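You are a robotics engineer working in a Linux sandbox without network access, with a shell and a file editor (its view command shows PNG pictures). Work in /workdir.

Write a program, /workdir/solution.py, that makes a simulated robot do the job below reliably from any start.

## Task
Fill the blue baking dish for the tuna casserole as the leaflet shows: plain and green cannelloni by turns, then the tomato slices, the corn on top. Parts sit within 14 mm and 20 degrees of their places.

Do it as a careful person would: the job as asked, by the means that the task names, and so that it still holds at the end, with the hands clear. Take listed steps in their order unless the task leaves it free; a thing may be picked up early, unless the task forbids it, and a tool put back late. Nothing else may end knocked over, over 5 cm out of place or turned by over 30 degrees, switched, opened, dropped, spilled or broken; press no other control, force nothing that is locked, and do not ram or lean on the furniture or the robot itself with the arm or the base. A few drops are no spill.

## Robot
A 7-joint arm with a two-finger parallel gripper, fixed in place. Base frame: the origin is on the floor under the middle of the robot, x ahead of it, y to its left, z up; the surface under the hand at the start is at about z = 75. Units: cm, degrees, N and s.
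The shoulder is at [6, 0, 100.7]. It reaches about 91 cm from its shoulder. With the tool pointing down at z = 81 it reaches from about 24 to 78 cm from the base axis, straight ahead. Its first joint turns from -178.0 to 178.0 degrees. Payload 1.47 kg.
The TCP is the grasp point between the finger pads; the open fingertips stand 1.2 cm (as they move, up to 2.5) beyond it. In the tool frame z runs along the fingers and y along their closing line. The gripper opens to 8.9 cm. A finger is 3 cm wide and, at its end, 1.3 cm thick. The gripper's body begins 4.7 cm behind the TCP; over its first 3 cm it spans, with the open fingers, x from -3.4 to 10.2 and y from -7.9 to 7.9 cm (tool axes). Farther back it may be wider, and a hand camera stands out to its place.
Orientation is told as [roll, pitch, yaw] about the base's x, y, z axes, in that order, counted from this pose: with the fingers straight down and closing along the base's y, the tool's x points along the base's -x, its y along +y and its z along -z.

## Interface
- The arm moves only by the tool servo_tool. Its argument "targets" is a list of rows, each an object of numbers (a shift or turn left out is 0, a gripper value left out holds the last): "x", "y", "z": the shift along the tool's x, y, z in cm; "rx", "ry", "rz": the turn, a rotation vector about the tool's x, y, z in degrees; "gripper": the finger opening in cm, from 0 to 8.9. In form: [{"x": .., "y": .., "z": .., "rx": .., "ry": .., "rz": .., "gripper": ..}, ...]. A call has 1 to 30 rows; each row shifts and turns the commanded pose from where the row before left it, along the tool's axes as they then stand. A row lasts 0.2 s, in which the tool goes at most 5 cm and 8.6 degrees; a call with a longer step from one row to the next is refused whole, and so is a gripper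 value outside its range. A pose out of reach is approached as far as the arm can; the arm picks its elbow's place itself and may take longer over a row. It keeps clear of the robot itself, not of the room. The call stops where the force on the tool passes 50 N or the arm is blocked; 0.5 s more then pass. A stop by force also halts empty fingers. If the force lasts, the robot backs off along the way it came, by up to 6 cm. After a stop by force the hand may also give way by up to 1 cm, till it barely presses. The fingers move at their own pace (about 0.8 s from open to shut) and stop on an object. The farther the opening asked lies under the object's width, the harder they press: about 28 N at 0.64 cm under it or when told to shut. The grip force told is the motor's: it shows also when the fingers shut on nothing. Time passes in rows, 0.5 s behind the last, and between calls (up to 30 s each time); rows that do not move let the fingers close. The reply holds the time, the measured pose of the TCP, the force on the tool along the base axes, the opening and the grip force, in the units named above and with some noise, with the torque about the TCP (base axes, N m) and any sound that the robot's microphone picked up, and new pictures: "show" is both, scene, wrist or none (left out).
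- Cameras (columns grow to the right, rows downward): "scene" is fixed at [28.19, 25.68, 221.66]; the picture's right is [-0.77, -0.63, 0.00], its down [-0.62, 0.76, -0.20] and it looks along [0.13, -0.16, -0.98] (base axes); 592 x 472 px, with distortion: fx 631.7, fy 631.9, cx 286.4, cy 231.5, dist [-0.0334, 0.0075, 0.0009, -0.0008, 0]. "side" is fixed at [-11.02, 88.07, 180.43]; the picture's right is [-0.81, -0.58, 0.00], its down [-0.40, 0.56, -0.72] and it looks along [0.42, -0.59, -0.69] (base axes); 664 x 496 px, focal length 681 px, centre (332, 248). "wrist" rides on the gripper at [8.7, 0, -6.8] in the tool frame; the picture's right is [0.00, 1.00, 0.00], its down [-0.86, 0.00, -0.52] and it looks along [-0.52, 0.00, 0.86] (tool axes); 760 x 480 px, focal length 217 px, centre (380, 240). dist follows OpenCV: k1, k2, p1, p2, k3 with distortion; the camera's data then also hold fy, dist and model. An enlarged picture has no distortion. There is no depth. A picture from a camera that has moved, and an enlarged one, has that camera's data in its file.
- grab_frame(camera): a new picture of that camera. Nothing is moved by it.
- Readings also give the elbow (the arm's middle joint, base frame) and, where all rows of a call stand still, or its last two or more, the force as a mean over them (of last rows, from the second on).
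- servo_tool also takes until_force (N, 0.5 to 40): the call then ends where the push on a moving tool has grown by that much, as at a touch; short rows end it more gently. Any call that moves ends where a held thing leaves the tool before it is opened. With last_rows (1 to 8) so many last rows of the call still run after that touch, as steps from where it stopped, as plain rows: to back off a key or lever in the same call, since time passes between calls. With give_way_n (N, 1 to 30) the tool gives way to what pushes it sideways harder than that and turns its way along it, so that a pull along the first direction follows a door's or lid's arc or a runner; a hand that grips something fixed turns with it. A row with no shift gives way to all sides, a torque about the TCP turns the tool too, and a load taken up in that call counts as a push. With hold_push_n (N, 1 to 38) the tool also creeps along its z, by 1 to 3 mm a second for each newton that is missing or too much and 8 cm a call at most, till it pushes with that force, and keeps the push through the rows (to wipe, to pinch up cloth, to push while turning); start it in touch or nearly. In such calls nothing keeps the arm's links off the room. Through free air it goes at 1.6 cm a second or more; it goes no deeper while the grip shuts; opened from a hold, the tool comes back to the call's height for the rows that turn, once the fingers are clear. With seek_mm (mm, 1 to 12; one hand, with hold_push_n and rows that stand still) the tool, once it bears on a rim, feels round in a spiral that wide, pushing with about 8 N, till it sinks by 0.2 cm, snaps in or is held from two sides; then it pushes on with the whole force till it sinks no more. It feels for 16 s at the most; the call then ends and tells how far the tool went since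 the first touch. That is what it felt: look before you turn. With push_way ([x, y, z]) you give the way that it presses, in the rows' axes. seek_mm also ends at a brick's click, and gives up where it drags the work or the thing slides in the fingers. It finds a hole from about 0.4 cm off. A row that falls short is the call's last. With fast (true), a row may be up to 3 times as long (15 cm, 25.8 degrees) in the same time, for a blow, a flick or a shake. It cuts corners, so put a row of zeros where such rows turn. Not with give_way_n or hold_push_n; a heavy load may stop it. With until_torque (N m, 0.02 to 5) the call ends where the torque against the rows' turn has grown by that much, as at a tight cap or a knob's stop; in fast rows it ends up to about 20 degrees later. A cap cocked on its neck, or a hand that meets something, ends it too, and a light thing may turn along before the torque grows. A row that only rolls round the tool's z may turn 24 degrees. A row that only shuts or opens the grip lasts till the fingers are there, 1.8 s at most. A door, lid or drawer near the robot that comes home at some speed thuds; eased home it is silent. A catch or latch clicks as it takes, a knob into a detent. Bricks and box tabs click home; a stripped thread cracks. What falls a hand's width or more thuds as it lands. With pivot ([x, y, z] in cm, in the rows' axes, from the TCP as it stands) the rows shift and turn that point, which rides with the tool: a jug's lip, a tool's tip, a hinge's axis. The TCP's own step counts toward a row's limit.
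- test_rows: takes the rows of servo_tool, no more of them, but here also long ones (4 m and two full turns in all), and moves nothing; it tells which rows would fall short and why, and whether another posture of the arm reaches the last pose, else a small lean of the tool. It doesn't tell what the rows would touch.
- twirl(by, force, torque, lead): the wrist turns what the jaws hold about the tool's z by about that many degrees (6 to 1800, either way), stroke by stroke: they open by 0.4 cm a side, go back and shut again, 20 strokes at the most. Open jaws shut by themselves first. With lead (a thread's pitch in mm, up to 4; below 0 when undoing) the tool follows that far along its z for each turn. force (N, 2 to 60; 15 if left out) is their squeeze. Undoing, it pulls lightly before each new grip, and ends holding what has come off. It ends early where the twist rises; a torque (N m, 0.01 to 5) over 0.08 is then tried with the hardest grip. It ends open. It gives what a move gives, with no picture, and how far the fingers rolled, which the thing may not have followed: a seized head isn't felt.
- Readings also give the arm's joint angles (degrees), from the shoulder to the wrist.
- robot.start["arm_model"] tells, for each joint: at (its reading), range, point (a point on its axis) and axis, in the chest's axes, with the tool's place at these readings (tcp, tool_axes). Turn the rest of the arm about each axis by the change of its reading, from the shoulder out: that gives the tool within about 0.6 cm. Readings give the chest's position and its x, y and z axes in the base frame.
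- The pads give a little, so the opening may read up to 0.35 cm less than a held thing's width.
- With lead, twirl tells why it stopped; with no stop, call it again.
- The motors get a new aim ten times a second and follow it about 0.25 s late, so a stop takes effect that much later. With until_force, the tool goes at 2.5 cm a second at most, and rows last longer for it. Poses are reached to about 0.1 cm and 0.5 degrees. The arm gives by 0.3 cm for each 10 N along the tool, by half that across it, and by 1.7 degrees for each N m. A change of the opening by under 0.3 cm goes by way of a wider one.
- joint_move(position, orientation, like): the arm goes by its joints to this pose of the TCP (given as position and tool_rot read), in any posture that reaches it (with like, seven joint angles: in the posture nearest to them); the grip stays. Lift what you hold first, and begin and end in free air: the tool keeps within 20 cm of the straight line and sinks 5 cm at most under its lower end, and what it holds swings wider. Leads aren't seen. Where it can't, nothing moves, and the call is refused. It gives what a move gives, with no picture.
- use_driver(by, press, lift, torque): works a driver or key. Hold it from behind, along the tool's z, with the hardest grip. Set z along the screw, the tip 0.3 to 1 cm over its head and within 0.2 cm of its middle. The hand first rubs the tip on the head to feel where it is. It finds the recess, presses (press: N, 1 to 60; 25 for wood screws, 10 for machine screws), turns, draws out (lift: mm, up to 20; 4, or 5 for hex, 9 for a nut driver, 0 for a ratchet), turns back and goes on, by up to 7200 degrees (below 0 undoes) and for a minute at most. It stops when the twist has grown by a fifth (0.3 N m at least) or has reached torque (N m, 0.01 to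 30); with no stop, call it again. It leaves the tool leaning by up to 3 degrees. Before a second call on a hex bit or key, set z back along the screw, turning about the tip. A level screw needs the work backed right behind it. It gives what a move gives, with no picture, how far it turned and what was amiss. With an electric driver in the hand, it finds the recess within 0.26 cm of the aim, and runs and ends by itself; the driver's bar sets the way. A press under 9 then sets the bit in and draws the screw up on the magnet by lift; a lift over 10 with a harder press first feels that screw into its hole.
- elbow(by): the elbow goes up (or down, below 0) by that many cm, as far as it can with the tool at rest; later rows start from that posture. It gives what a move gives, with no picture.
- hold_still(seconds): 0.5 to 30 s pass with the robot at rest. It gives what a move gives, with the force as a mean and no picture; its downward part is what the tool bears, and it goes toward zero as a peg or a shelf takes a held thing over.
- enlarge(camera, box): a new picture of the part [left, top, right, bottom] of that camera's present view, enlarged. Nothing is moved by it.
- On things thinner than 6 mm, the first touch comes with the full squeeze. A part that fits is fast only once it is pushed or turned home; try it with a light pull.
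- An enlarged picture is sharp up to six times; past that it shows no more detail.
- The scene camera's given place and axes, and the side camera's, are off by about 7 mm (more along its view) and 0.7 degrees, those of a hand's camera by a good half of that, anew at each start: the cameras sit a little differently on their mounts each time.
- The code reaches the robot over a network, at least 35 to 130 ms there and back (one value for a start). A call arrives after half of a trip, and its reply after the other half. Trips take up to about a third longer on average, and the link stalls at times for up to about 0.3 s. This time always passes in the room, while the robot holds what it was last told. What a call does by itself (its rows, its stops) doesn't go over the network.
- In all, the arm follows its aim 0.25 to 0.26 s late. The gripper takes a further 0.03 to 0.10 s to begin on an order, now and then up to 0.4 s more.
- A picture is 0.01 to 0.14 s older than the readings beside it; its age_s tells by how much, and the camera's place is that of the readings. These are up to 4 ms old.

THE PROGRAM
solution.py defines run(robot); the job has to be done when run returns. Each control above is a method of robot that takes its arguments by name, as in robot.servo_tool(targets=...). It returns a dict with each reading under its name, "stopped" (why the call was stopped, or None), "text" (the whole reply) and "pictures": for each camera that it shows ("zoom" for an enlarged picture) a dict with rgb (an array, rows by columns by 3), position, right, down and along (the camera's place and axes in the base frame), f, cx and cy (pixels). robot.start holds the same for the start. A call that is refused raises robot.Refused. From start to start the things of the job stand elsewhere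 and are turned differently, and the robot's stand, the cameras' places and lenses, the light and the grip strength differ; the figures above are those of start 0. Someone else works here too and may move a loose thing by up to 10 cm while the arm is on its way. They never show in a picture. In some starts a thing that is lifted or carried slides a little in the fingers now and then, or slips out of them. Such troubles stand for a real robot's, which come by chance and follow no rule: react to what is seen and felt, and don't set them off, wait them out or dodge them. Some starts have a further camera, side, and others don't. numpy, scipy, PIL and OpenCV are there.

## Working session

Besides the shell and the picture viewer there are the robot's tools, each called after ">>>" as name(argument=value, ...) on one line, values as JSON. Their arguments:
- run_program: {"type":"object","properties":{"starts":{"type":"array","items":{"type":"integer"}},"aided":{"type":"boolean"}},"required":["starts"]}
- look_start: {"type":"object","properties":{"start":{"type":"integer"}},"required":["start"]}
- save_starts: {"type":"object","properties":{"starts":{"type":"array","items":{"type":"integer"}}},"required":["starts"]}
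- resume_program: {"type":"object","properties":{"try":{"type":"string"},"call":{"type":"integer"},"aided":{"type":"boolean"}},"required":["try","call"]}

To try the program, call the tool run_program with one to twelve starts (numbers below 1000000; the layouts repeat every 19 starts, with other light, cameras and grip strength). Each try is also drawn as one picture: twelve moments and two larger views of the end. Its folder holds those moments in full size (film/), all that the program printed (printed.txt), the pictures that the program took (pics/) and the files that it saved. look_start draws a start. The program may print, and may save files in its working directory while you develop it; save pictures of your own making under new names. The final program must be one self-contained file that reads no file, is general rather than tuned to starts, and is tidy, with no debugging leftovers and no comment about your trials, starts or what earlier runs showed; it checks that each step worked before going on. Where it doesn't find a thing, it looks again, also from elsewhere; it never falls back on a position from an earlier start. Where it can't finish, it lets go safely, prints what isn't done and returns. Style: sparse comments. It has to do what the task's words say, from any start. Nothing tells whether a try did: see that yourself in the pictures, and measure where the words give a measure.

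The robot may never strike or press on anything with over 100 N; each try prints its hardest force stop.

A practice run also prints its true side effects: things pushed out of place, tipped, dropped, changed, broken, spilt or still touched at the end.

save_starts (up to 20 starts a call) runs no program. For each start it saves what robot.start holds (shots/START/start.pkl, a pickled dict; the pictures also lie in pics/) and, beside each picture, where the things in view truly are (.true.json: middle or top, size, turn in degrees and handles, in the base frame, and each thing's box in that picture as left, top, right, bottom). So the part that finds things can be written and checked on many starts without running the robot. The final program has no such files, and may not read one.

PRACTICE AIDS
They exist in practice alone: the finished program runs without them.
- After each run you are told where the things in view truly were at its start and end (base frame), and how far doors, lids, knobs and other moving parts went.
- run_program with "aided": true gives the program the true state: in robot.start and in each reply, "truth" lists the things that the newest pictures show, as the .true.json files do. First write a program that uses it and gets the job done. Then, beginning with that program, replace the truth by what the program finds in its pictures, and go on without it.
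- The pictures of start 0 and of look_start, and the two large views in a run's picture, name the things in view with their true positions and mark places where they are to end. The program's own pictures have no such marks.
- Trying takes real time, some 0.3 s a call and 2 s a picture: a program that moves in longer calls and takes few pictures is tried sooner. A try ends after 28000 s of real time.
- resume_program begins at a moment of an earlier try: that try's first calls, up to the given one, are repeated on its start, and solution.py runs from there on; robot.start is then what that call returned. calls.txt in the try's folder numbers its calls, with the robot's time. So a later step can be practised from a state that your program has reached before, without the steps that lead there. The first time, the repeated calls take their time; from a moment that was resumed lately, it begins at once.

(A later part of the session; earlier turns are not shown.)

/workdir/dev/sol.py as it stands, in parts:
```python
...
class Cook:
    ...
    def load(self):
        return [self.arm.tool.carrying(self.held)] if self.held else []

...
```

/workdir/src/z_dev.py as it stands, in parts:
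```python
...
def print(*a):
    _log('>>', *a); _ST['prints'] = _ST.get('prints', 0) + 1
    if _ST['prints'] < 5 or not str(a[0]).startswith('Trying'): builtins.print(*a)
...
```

```bash
cd /workdir; cat > /tmp/sh.py <<'E'
import cv2,glob,numpy as np,os
ds=sorted(glob.glob('/workdir/runs/034_start30*'))
def sheet(ims,cols,wd,out):
    ims=[cv2.resize(i,(wd,int(wd*ims[0].shape[0]/ims[0].shape[1])),interpolation=cv2.INTER_AREA) for i in ims]
    cv2.imwrite(out,np.vstack([np.hstack(ims[i:i+cols]) for i in range(0,len(ims),cols)]))
for name,idx in (('end',-2),('end2',-1),('end0',-3)):
    ims=[]
    for d in ds:
        f=sorted(glob.glob(d+'/pics/*_zoom.png'))[idx]; im=cv2.imread(f); cv2.putText(im,d[-4:],(6,34),0,1.1,(255,0,255),3); ims.append(im)
    sheet(ims,3,600,f'/workdir/view/{name}.png')
E
python3 /tmp/sh.py
```

```text
(no output)
```

View /workdir/view/end.png

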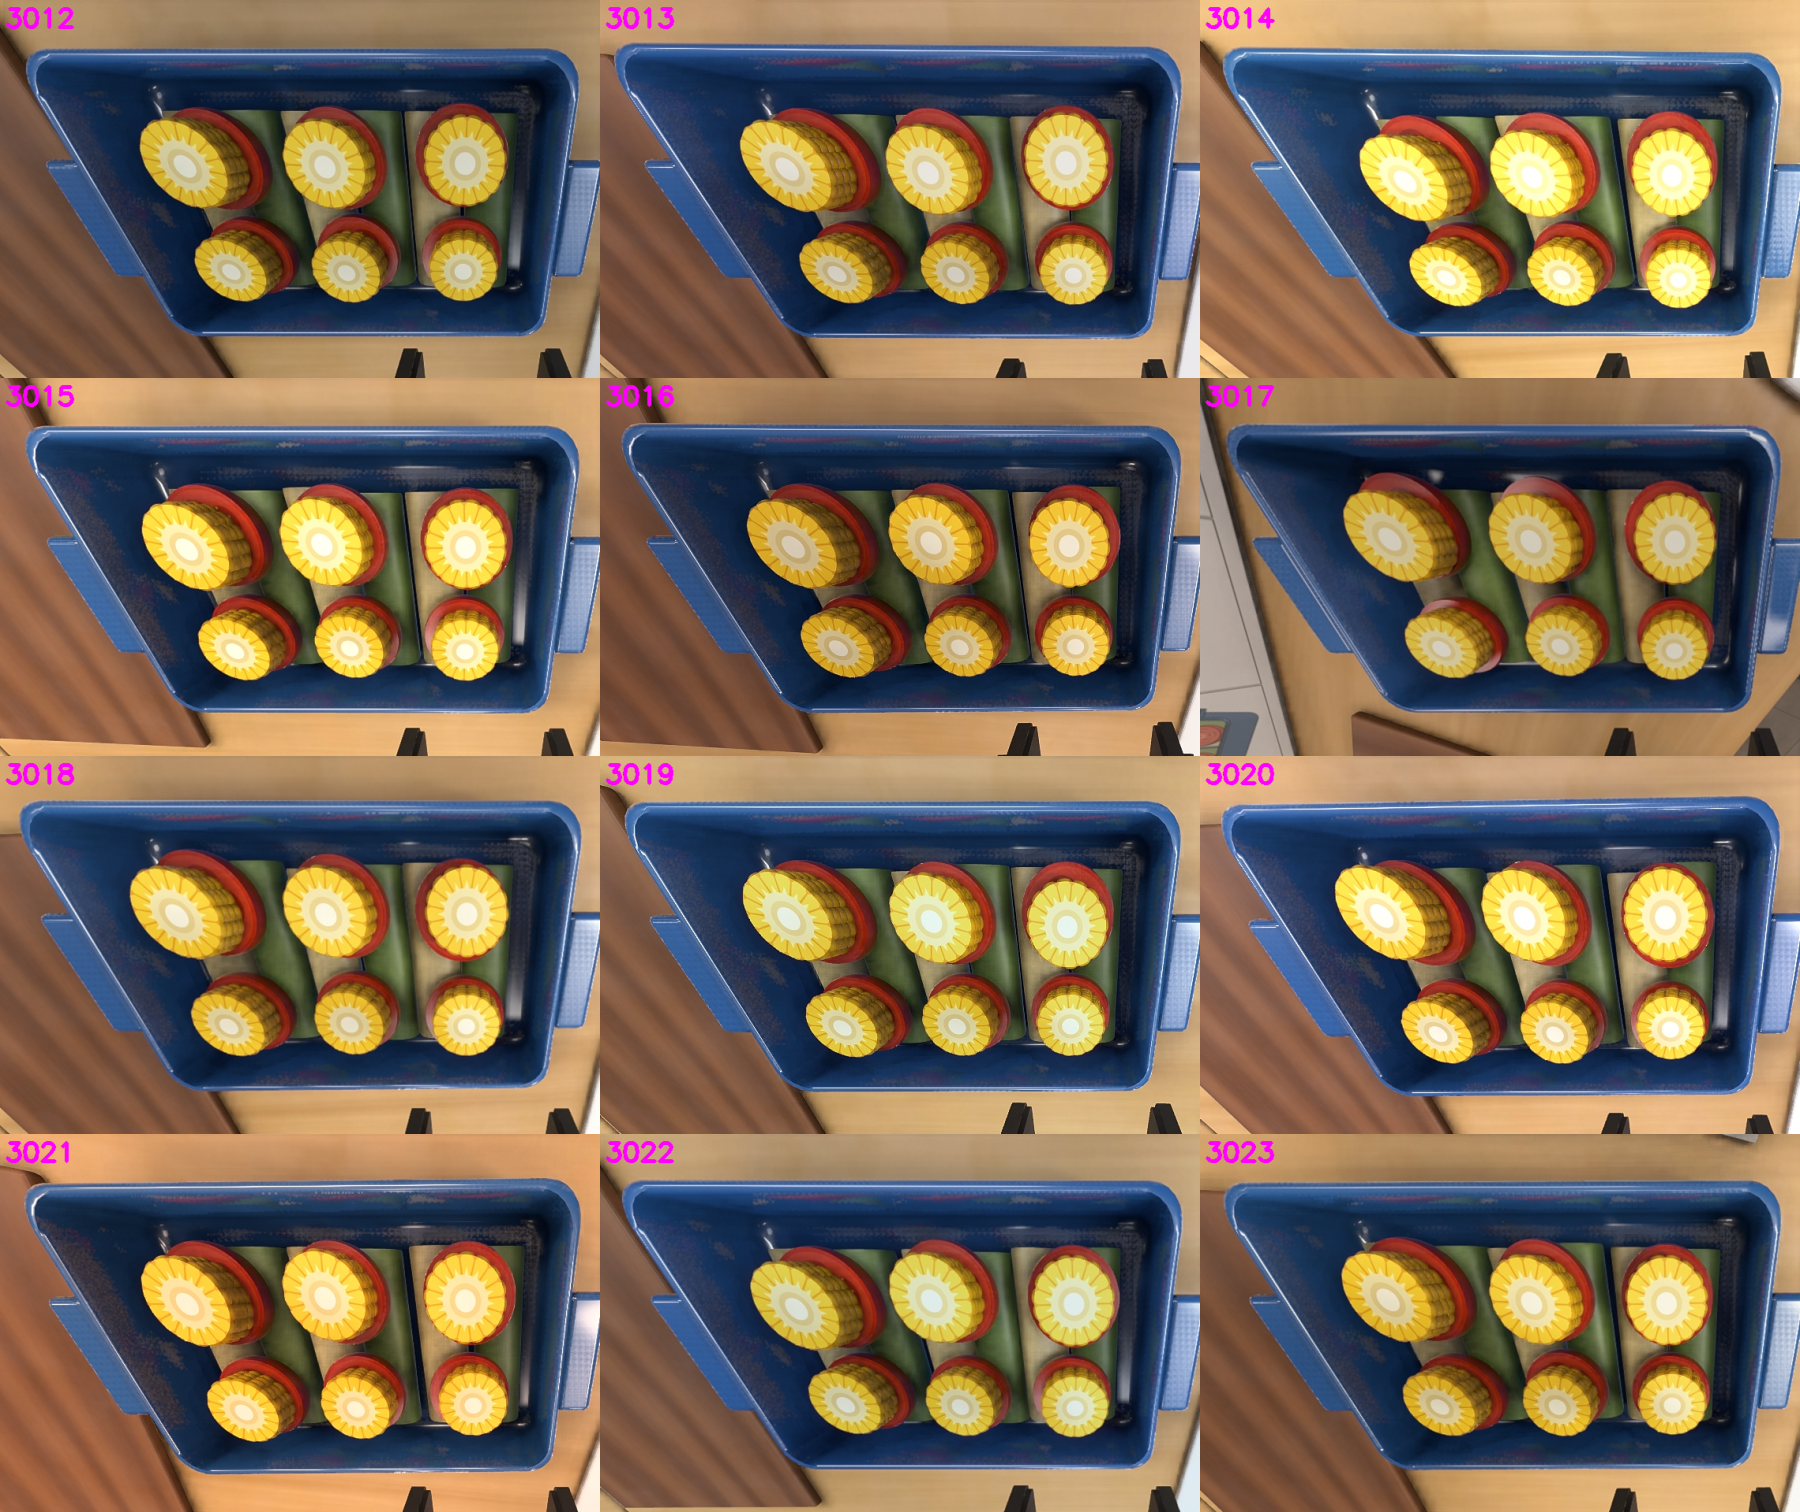

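```bash
cd /workdir; sed -n 1,110p solution.py; cat runs/034_start3012/pics/475_zoom.json; grep -n "def layers" -A28 solution.py
```

```text
"""Fill the baking dish as the leaflet shows: cannelloni by turns, tomato slices, corn.

Everything is found with the wrist camera, by fitting the outlines of the known shapes.
Units are cm and degrees, in the robot's base frame unless a name says otherwise.
"""
import functools
import itertools
from collections import Counter
from contextlib import suppress
from dataclasses import dataclass, replace

import cv2
import numpy as np
from scipy.ndimage import binary_fill_holes
from scipy.optimize import differential_evolution, least_squares
from scipy.spatial.transform import Rotation

UP = np.array([0.0, 0.0, 1.0])
SHOULDER = np.array([6.0, 0.0, 100.7])
TABLE = 75.0
BOARDS = {"white": 0.8, "brown": 1.0}
DISH_RIM = 6.2
DISH_OUTER, DISH_INNER = np.array([12.05, 7.35]), np.array([11.45, 6.6])
SIZE = {"plain": np.array([10.5, 3.06, 2.32]), "green": np.array([10.5, 3.06, 2.2]),
        "tomato": np.array([5.12, 5.12, 0.96]), "corn": np.array([4.05, 4.05, 1.8])}
TUBES = ("plain", "green")
LEAFLET_WIDTH, LEAFLET_HEIGHT, LEAFLET_LEAN, LEAFLET_DEPTH = 42.0, 30.0, 30.0, 20.0
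# Middle (across, up) and slant of each dish drawn on the leaflet.
LEAFLET_DRAWINGS = [(-13.7, 18.9, -13), (-0.3, 18.9, -13), (13.2, 18.9, -13),
                    (-13.7, 5.8, -13), (-0.2, 7.0, -13), (13.3, 6.4, 0)]

FINGERS_DOWN = np.diag([1.0, -1.0, -1.0])
REPORTED_ZERO = np.diag([-1.0, 1.0, -1.0])
CARRY_HEIGHT = TABLE + DISH_RIM + 3.3
SURVEY_HEIGHT = 110.0
RELEASE_GAP = 0.45
# How far off (cm, degrees, cm in height) a part is let be, by how often its place has been corrected.
ALLOWED = (1.4, 20.0, 0.92)
TOLERANCES = [(1.15, 16.0, 0.6), (1.25, 18.0, 0.7)] + [(1.35, 19.0, 0.92)] * 4 + [(2.2, 60.0, 0.92)]


# ---------------------------------------------------------------- geometry

def turn(vector):
    return Rotation.from_rotvec(vector, degrees=True).as_matrix()


def heading(angle):
    return np.array([np.cos(np.radians(angle)), np.sin(np.radians(angle)), 0.0])


def bearing(vector):
    return np.degrees(np.arctan2(vector[1], vector[0]))


def azimuth(point):
    return bearing(point - SHOULDER)


def wrap(angle, period=360.0):
    return (angle + period / 2) % period - period / 2


def flat_distance(a, b):
    return float(np.hypot(a[0] - b[0], a[1] - b[1]))


def at_height(points, z):
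    return np.asarray(points) * (1, 1, 0) + UP * z


def ramp(x, low, high):
    return np.clip((x - low) / (high - low), 0.0, 1.0)


def box_distance(points, half, rounding=0.0):
    """Signed distance to a rounded box about the origin, in any number of dimensions."""
    q = np.abs(points) - np.asarray(half) + rounding
    return np.linalg.norm(np.maximum(q, 0), axis=-1) + np.minimum(q.max(axis=-1), 0) - rounding


@dataclass(eq=False)
class Pose:
    """A place and its axes (columns). Things lie with z up and x along their length."""
    at: np.ndarray
    axes: np.ndarray
    kind: str = ""

    def world(self, points):
        return np.asarray(points) @ self.axes.T + self.at

    def local(self, points):
        return (np.asarray(points) - self.at) @ self.axes

    def moved(self, change):
        """Shifted along its own axes and, with three more numbers, turned about them."""
        axes = self.axes @ turn(change[3:]) if len(change) > 3 else self.axes
        return Pose(self.world(change[:3]), axes, self.kind)

    def carrying(self, inner):
        return Pose(self.world(inner.at), self.axes @ inner.axes, inner.kind)

    def relative(self, other):
        return Pose(self.local(other.at), self.axes.T @ other.axes, other.kind)

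    @property
    def yaw(self):
        return bearing(self.axes[:, 0])

    @property
{"position": [42.66, 39.17, 97.14], "right": [0.6971, -0.717, -0.0032], "down": [-0.6118, -0.5971, 0.5187], "along": [-0.3738, -0.3596, -0.855], "f": 391.1, "cx": 596.1, "cy": 396.7, "age_s": 0.037}1192:def layers():
1193-    """The leaflet's places in the dish's frame, whose x points right as seen from the front."""
1194-    grid = [(x, y) for y in (2.8, -2.8) for x in (-7.0, 7.0, 0.0)]
1195-    return {"cannelloni": [lying((3.5 * i - 8.75, 0, 1.8), 90, TUBES[i % 2]) for i in range(6)],
1196-            "tomato slices": [lying((x, y, 3.5), 0, "tomato") for x, y in grid],
1197-            "corn": [lying((x, y, 4.9), 0, "corn") for x, y in grid]}
1198-
1199-
1200-def sits_at(part, place, distance, angle, height):
1201-    twist = abs(wrap(part.yaw - place.yaw, 180)) if part.kind in TUBES else 0.0
1202-    return (part.kind == place.kind and np.linalg.norm(part.at - place.at) < distance
1203-            and abs(part.at[2] - place.at[2]) < height and np.hypot(twist, part.tilt) < angle)
1204-
1205-
1206-def settled(part, level, view):
1207-    """One picture tells height poorly, so a part that seems near this level is taken to be at it."""
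1208-    return slid_to(part, level, view) if abs(part.at[2] - level) < 0.25 * SIZE[part.kind][2] + 0.25 else None
1209-
1210-
1211-class Cook:
1212-    def __init__(self, robot):
1213-        self.arm = Arm(robot)
1214-        self.mount, self.wood = np.zeros(6), None
1215-        self.dish = self.leaflet = None
1216-        self.parts = []
1217-        self.wanted = list(SIZE)
1218-        self.places = []
1219-        self.held = self.taken_from = None
1220-        self.unsure = self.dish_sought = False
```

View /workdir/runs/034_start3022/film.png

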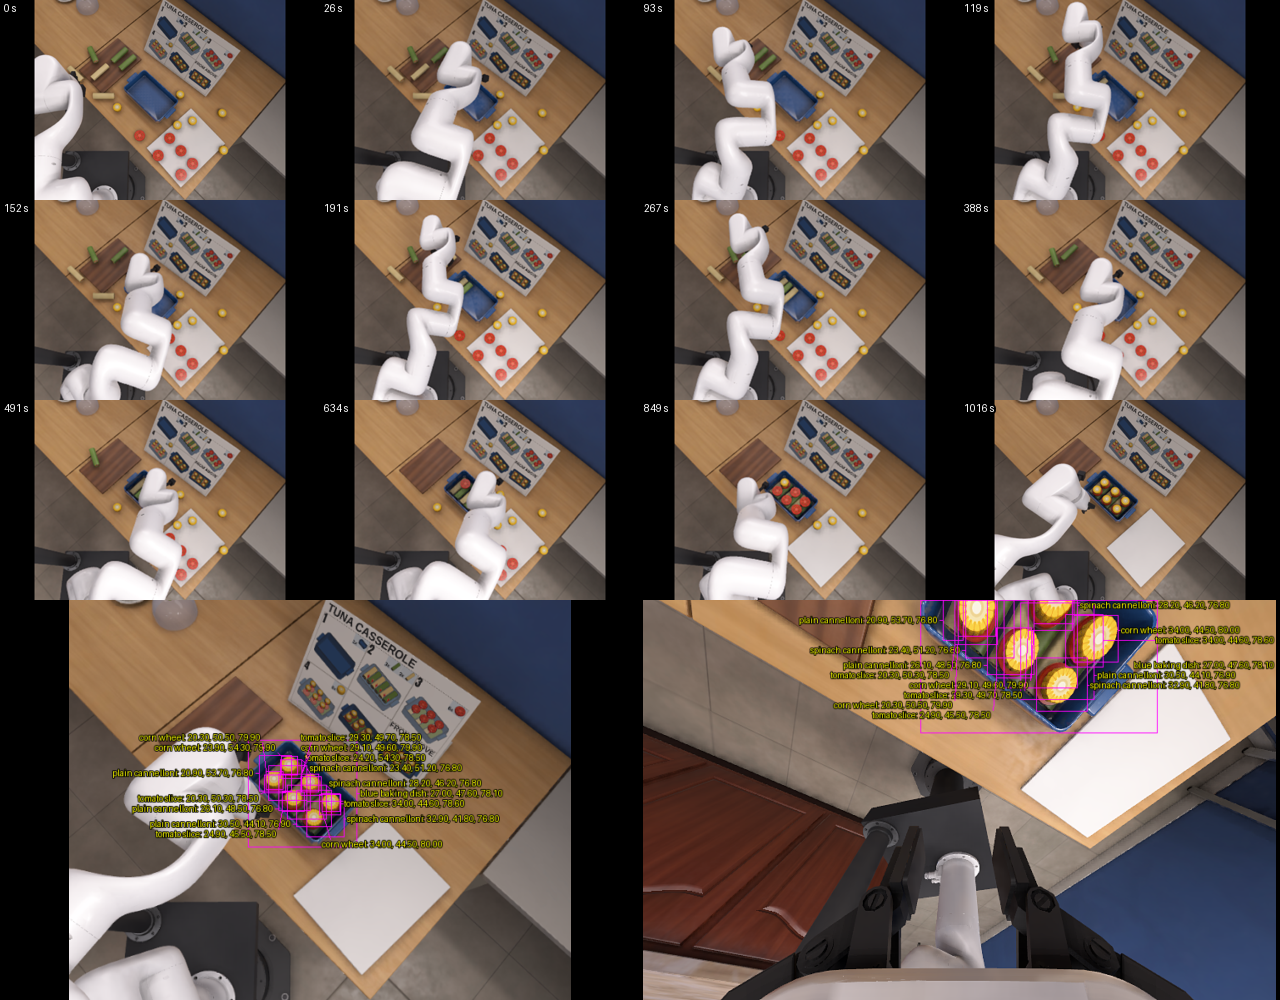

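```bash
cd /workdir; cat > /tmp/ms.py <<'E'
import cv2,glob,json,numpy as np
from scipy.ndimage import binary_fill_holes
def rect(f,z,S=20,H=24):
    c=json.load(open(f[:-4]+'.json')); im=cv2.imread(f); P,r,d,a=[np.array(c[k]) for k in('position','right','down','along')]
    ray=a+r*(380-c['cx'])/c['f']+d*(240-c['cy'])/c['f']; m=P+ray*(81-P[2])/ray[2]
    g=(np.arange(2*H*S)-H*S)/S; X,Y=np.meshgrid(m[0]+g,m[1]+g); Q=np.stack([X,Y,X*0+z],-1)-P
    w=np.maximum(Q@a,1e-3); u=(Q@r)/w*c['f']+c['cx']; v=(Q@d)/w*c['f']+c['cy']
    return cv2.remap(im,u.astype('f4'),v.astype('f4'),cv2.INTER_LINEAR)
S=20
for dd in sorted(glob.glob('/workdir/runs/034_start30*')):
    f=sorted(glob.glob(dd+'/pics/*_zoom.png'))[-2]
    A=rect(f,81.2).astype(int); blue=(A[...,0]>A[...,2]+12)&(A[...,0]>A[...,1])
    blue=cv2.morphologyEx(blue.astype('u1'),cv2.MORPH_CLOSE,np.ones((9,9)))
    n,l,st,_=cv2.connectedComponentsWithStats(blue); m=binary_fill_holes(l==1+np.argmax(st[1:,4])).astype('u1')
    (cx,cy),(w,h),ang=cv2.minAreaRect(np.argwhere(m)[:,::-1].astype('f4'))
    if w<h: ang+=90
    M=cv2.getRotationMatrix2D((cx,cy),ang,1); mr=cv2.warpAffine(m,M,m.shape[::-1])
    rows=np.where(mr.sum(1)>15*S)[0]; y0,y1=rows[0],rows[-1]
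    band=np.r_[y0+30:y0+60,y1-60:y1-30]; x0=np.median([np.argmax(mr[y]) for y in band]); x1=np.median([mr.shape[1]-1-np.argmax(mr[y,::-1]) for y in band])
    B=cv2.warpAffine(rect(f,80.8),M,m.shape[::-1]).astype(int)
    core=((B.min(-1)>135)&(B[...,1]>190)&(cv2.erode(mr,np.ones((61,61)))>0)).astype('u1')
    core=cv2.morphologyEx(binary_fill_holes(cv2.morphologyEx(core,cv2.MORPH_CLOSE,np.ones((5,5)))).astype('u1'),cv2.MORPH_OPEN,cv2.getStructuringElement(cv2.MORPH_ELLIPSE,(15,15)))
    n,l,st,ce=cv2.connectedComponentsWithStats(core); k=1+np.argsort(-st[1:,4])[:6]
    p=(ce[k]-((x0+x1)/2,(y0+y1)/2))/S; G=np.array([(x,y) for x in(-7,0,7) for y in(-2.8,2.8)])
    D=np.linalg.norm(p[:,None]-G,axis=-1)
    print(dd[-4:],'rim %.1f x %.1f'%((x1-x0)/S,(y1-y0)/S),'corn',len(set(D.argmin(1))),'off mm',np.round(10*D.min(0)).astype(int))
E
python3 /tmp/ms.py
```

```text
3012 rim 23.1 x 13.9 corn 6 off mm [3 5 1 4 2 2]
3013 rim 24.8 x 15.1 corn 6 off mm [4 3 2 2 3 5]
3014 rim 24.5 x 14.8 corn 6 off mm [3 6 3 4 5 5]
3015 rim 23.2 x 14.1 corn 6 off mm [4 5 3 1 4 3]
3016 rim 23.4 x 14.1 corn 6 off mm [3 1 2 4 3 1]
3017 rim 23.7 x 14.4 corn 6 off mm [2 2 1 2 2 1]
3018 rim 23.6 x 14.2 corn 6 off mm [2 3 2 1 2 1]
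3019 rim 23.8 x 14.4 corn 6 off mm [3 2 1 1 1 2]
3020 rim 23.6 x 14.4 corn 6 off mm [3 2 3 3 4 2]
3021 rim 23.4 x 14.2 corn 6 off mm [4 2 2 1 1 4]
3022 rim 24.4 x 14.8 corn 6 off mm [3 3 1 2 3 1]
3023 rim 23.6 x 14.2 corn 6 off mm [3 2 2 5 1 5]
```

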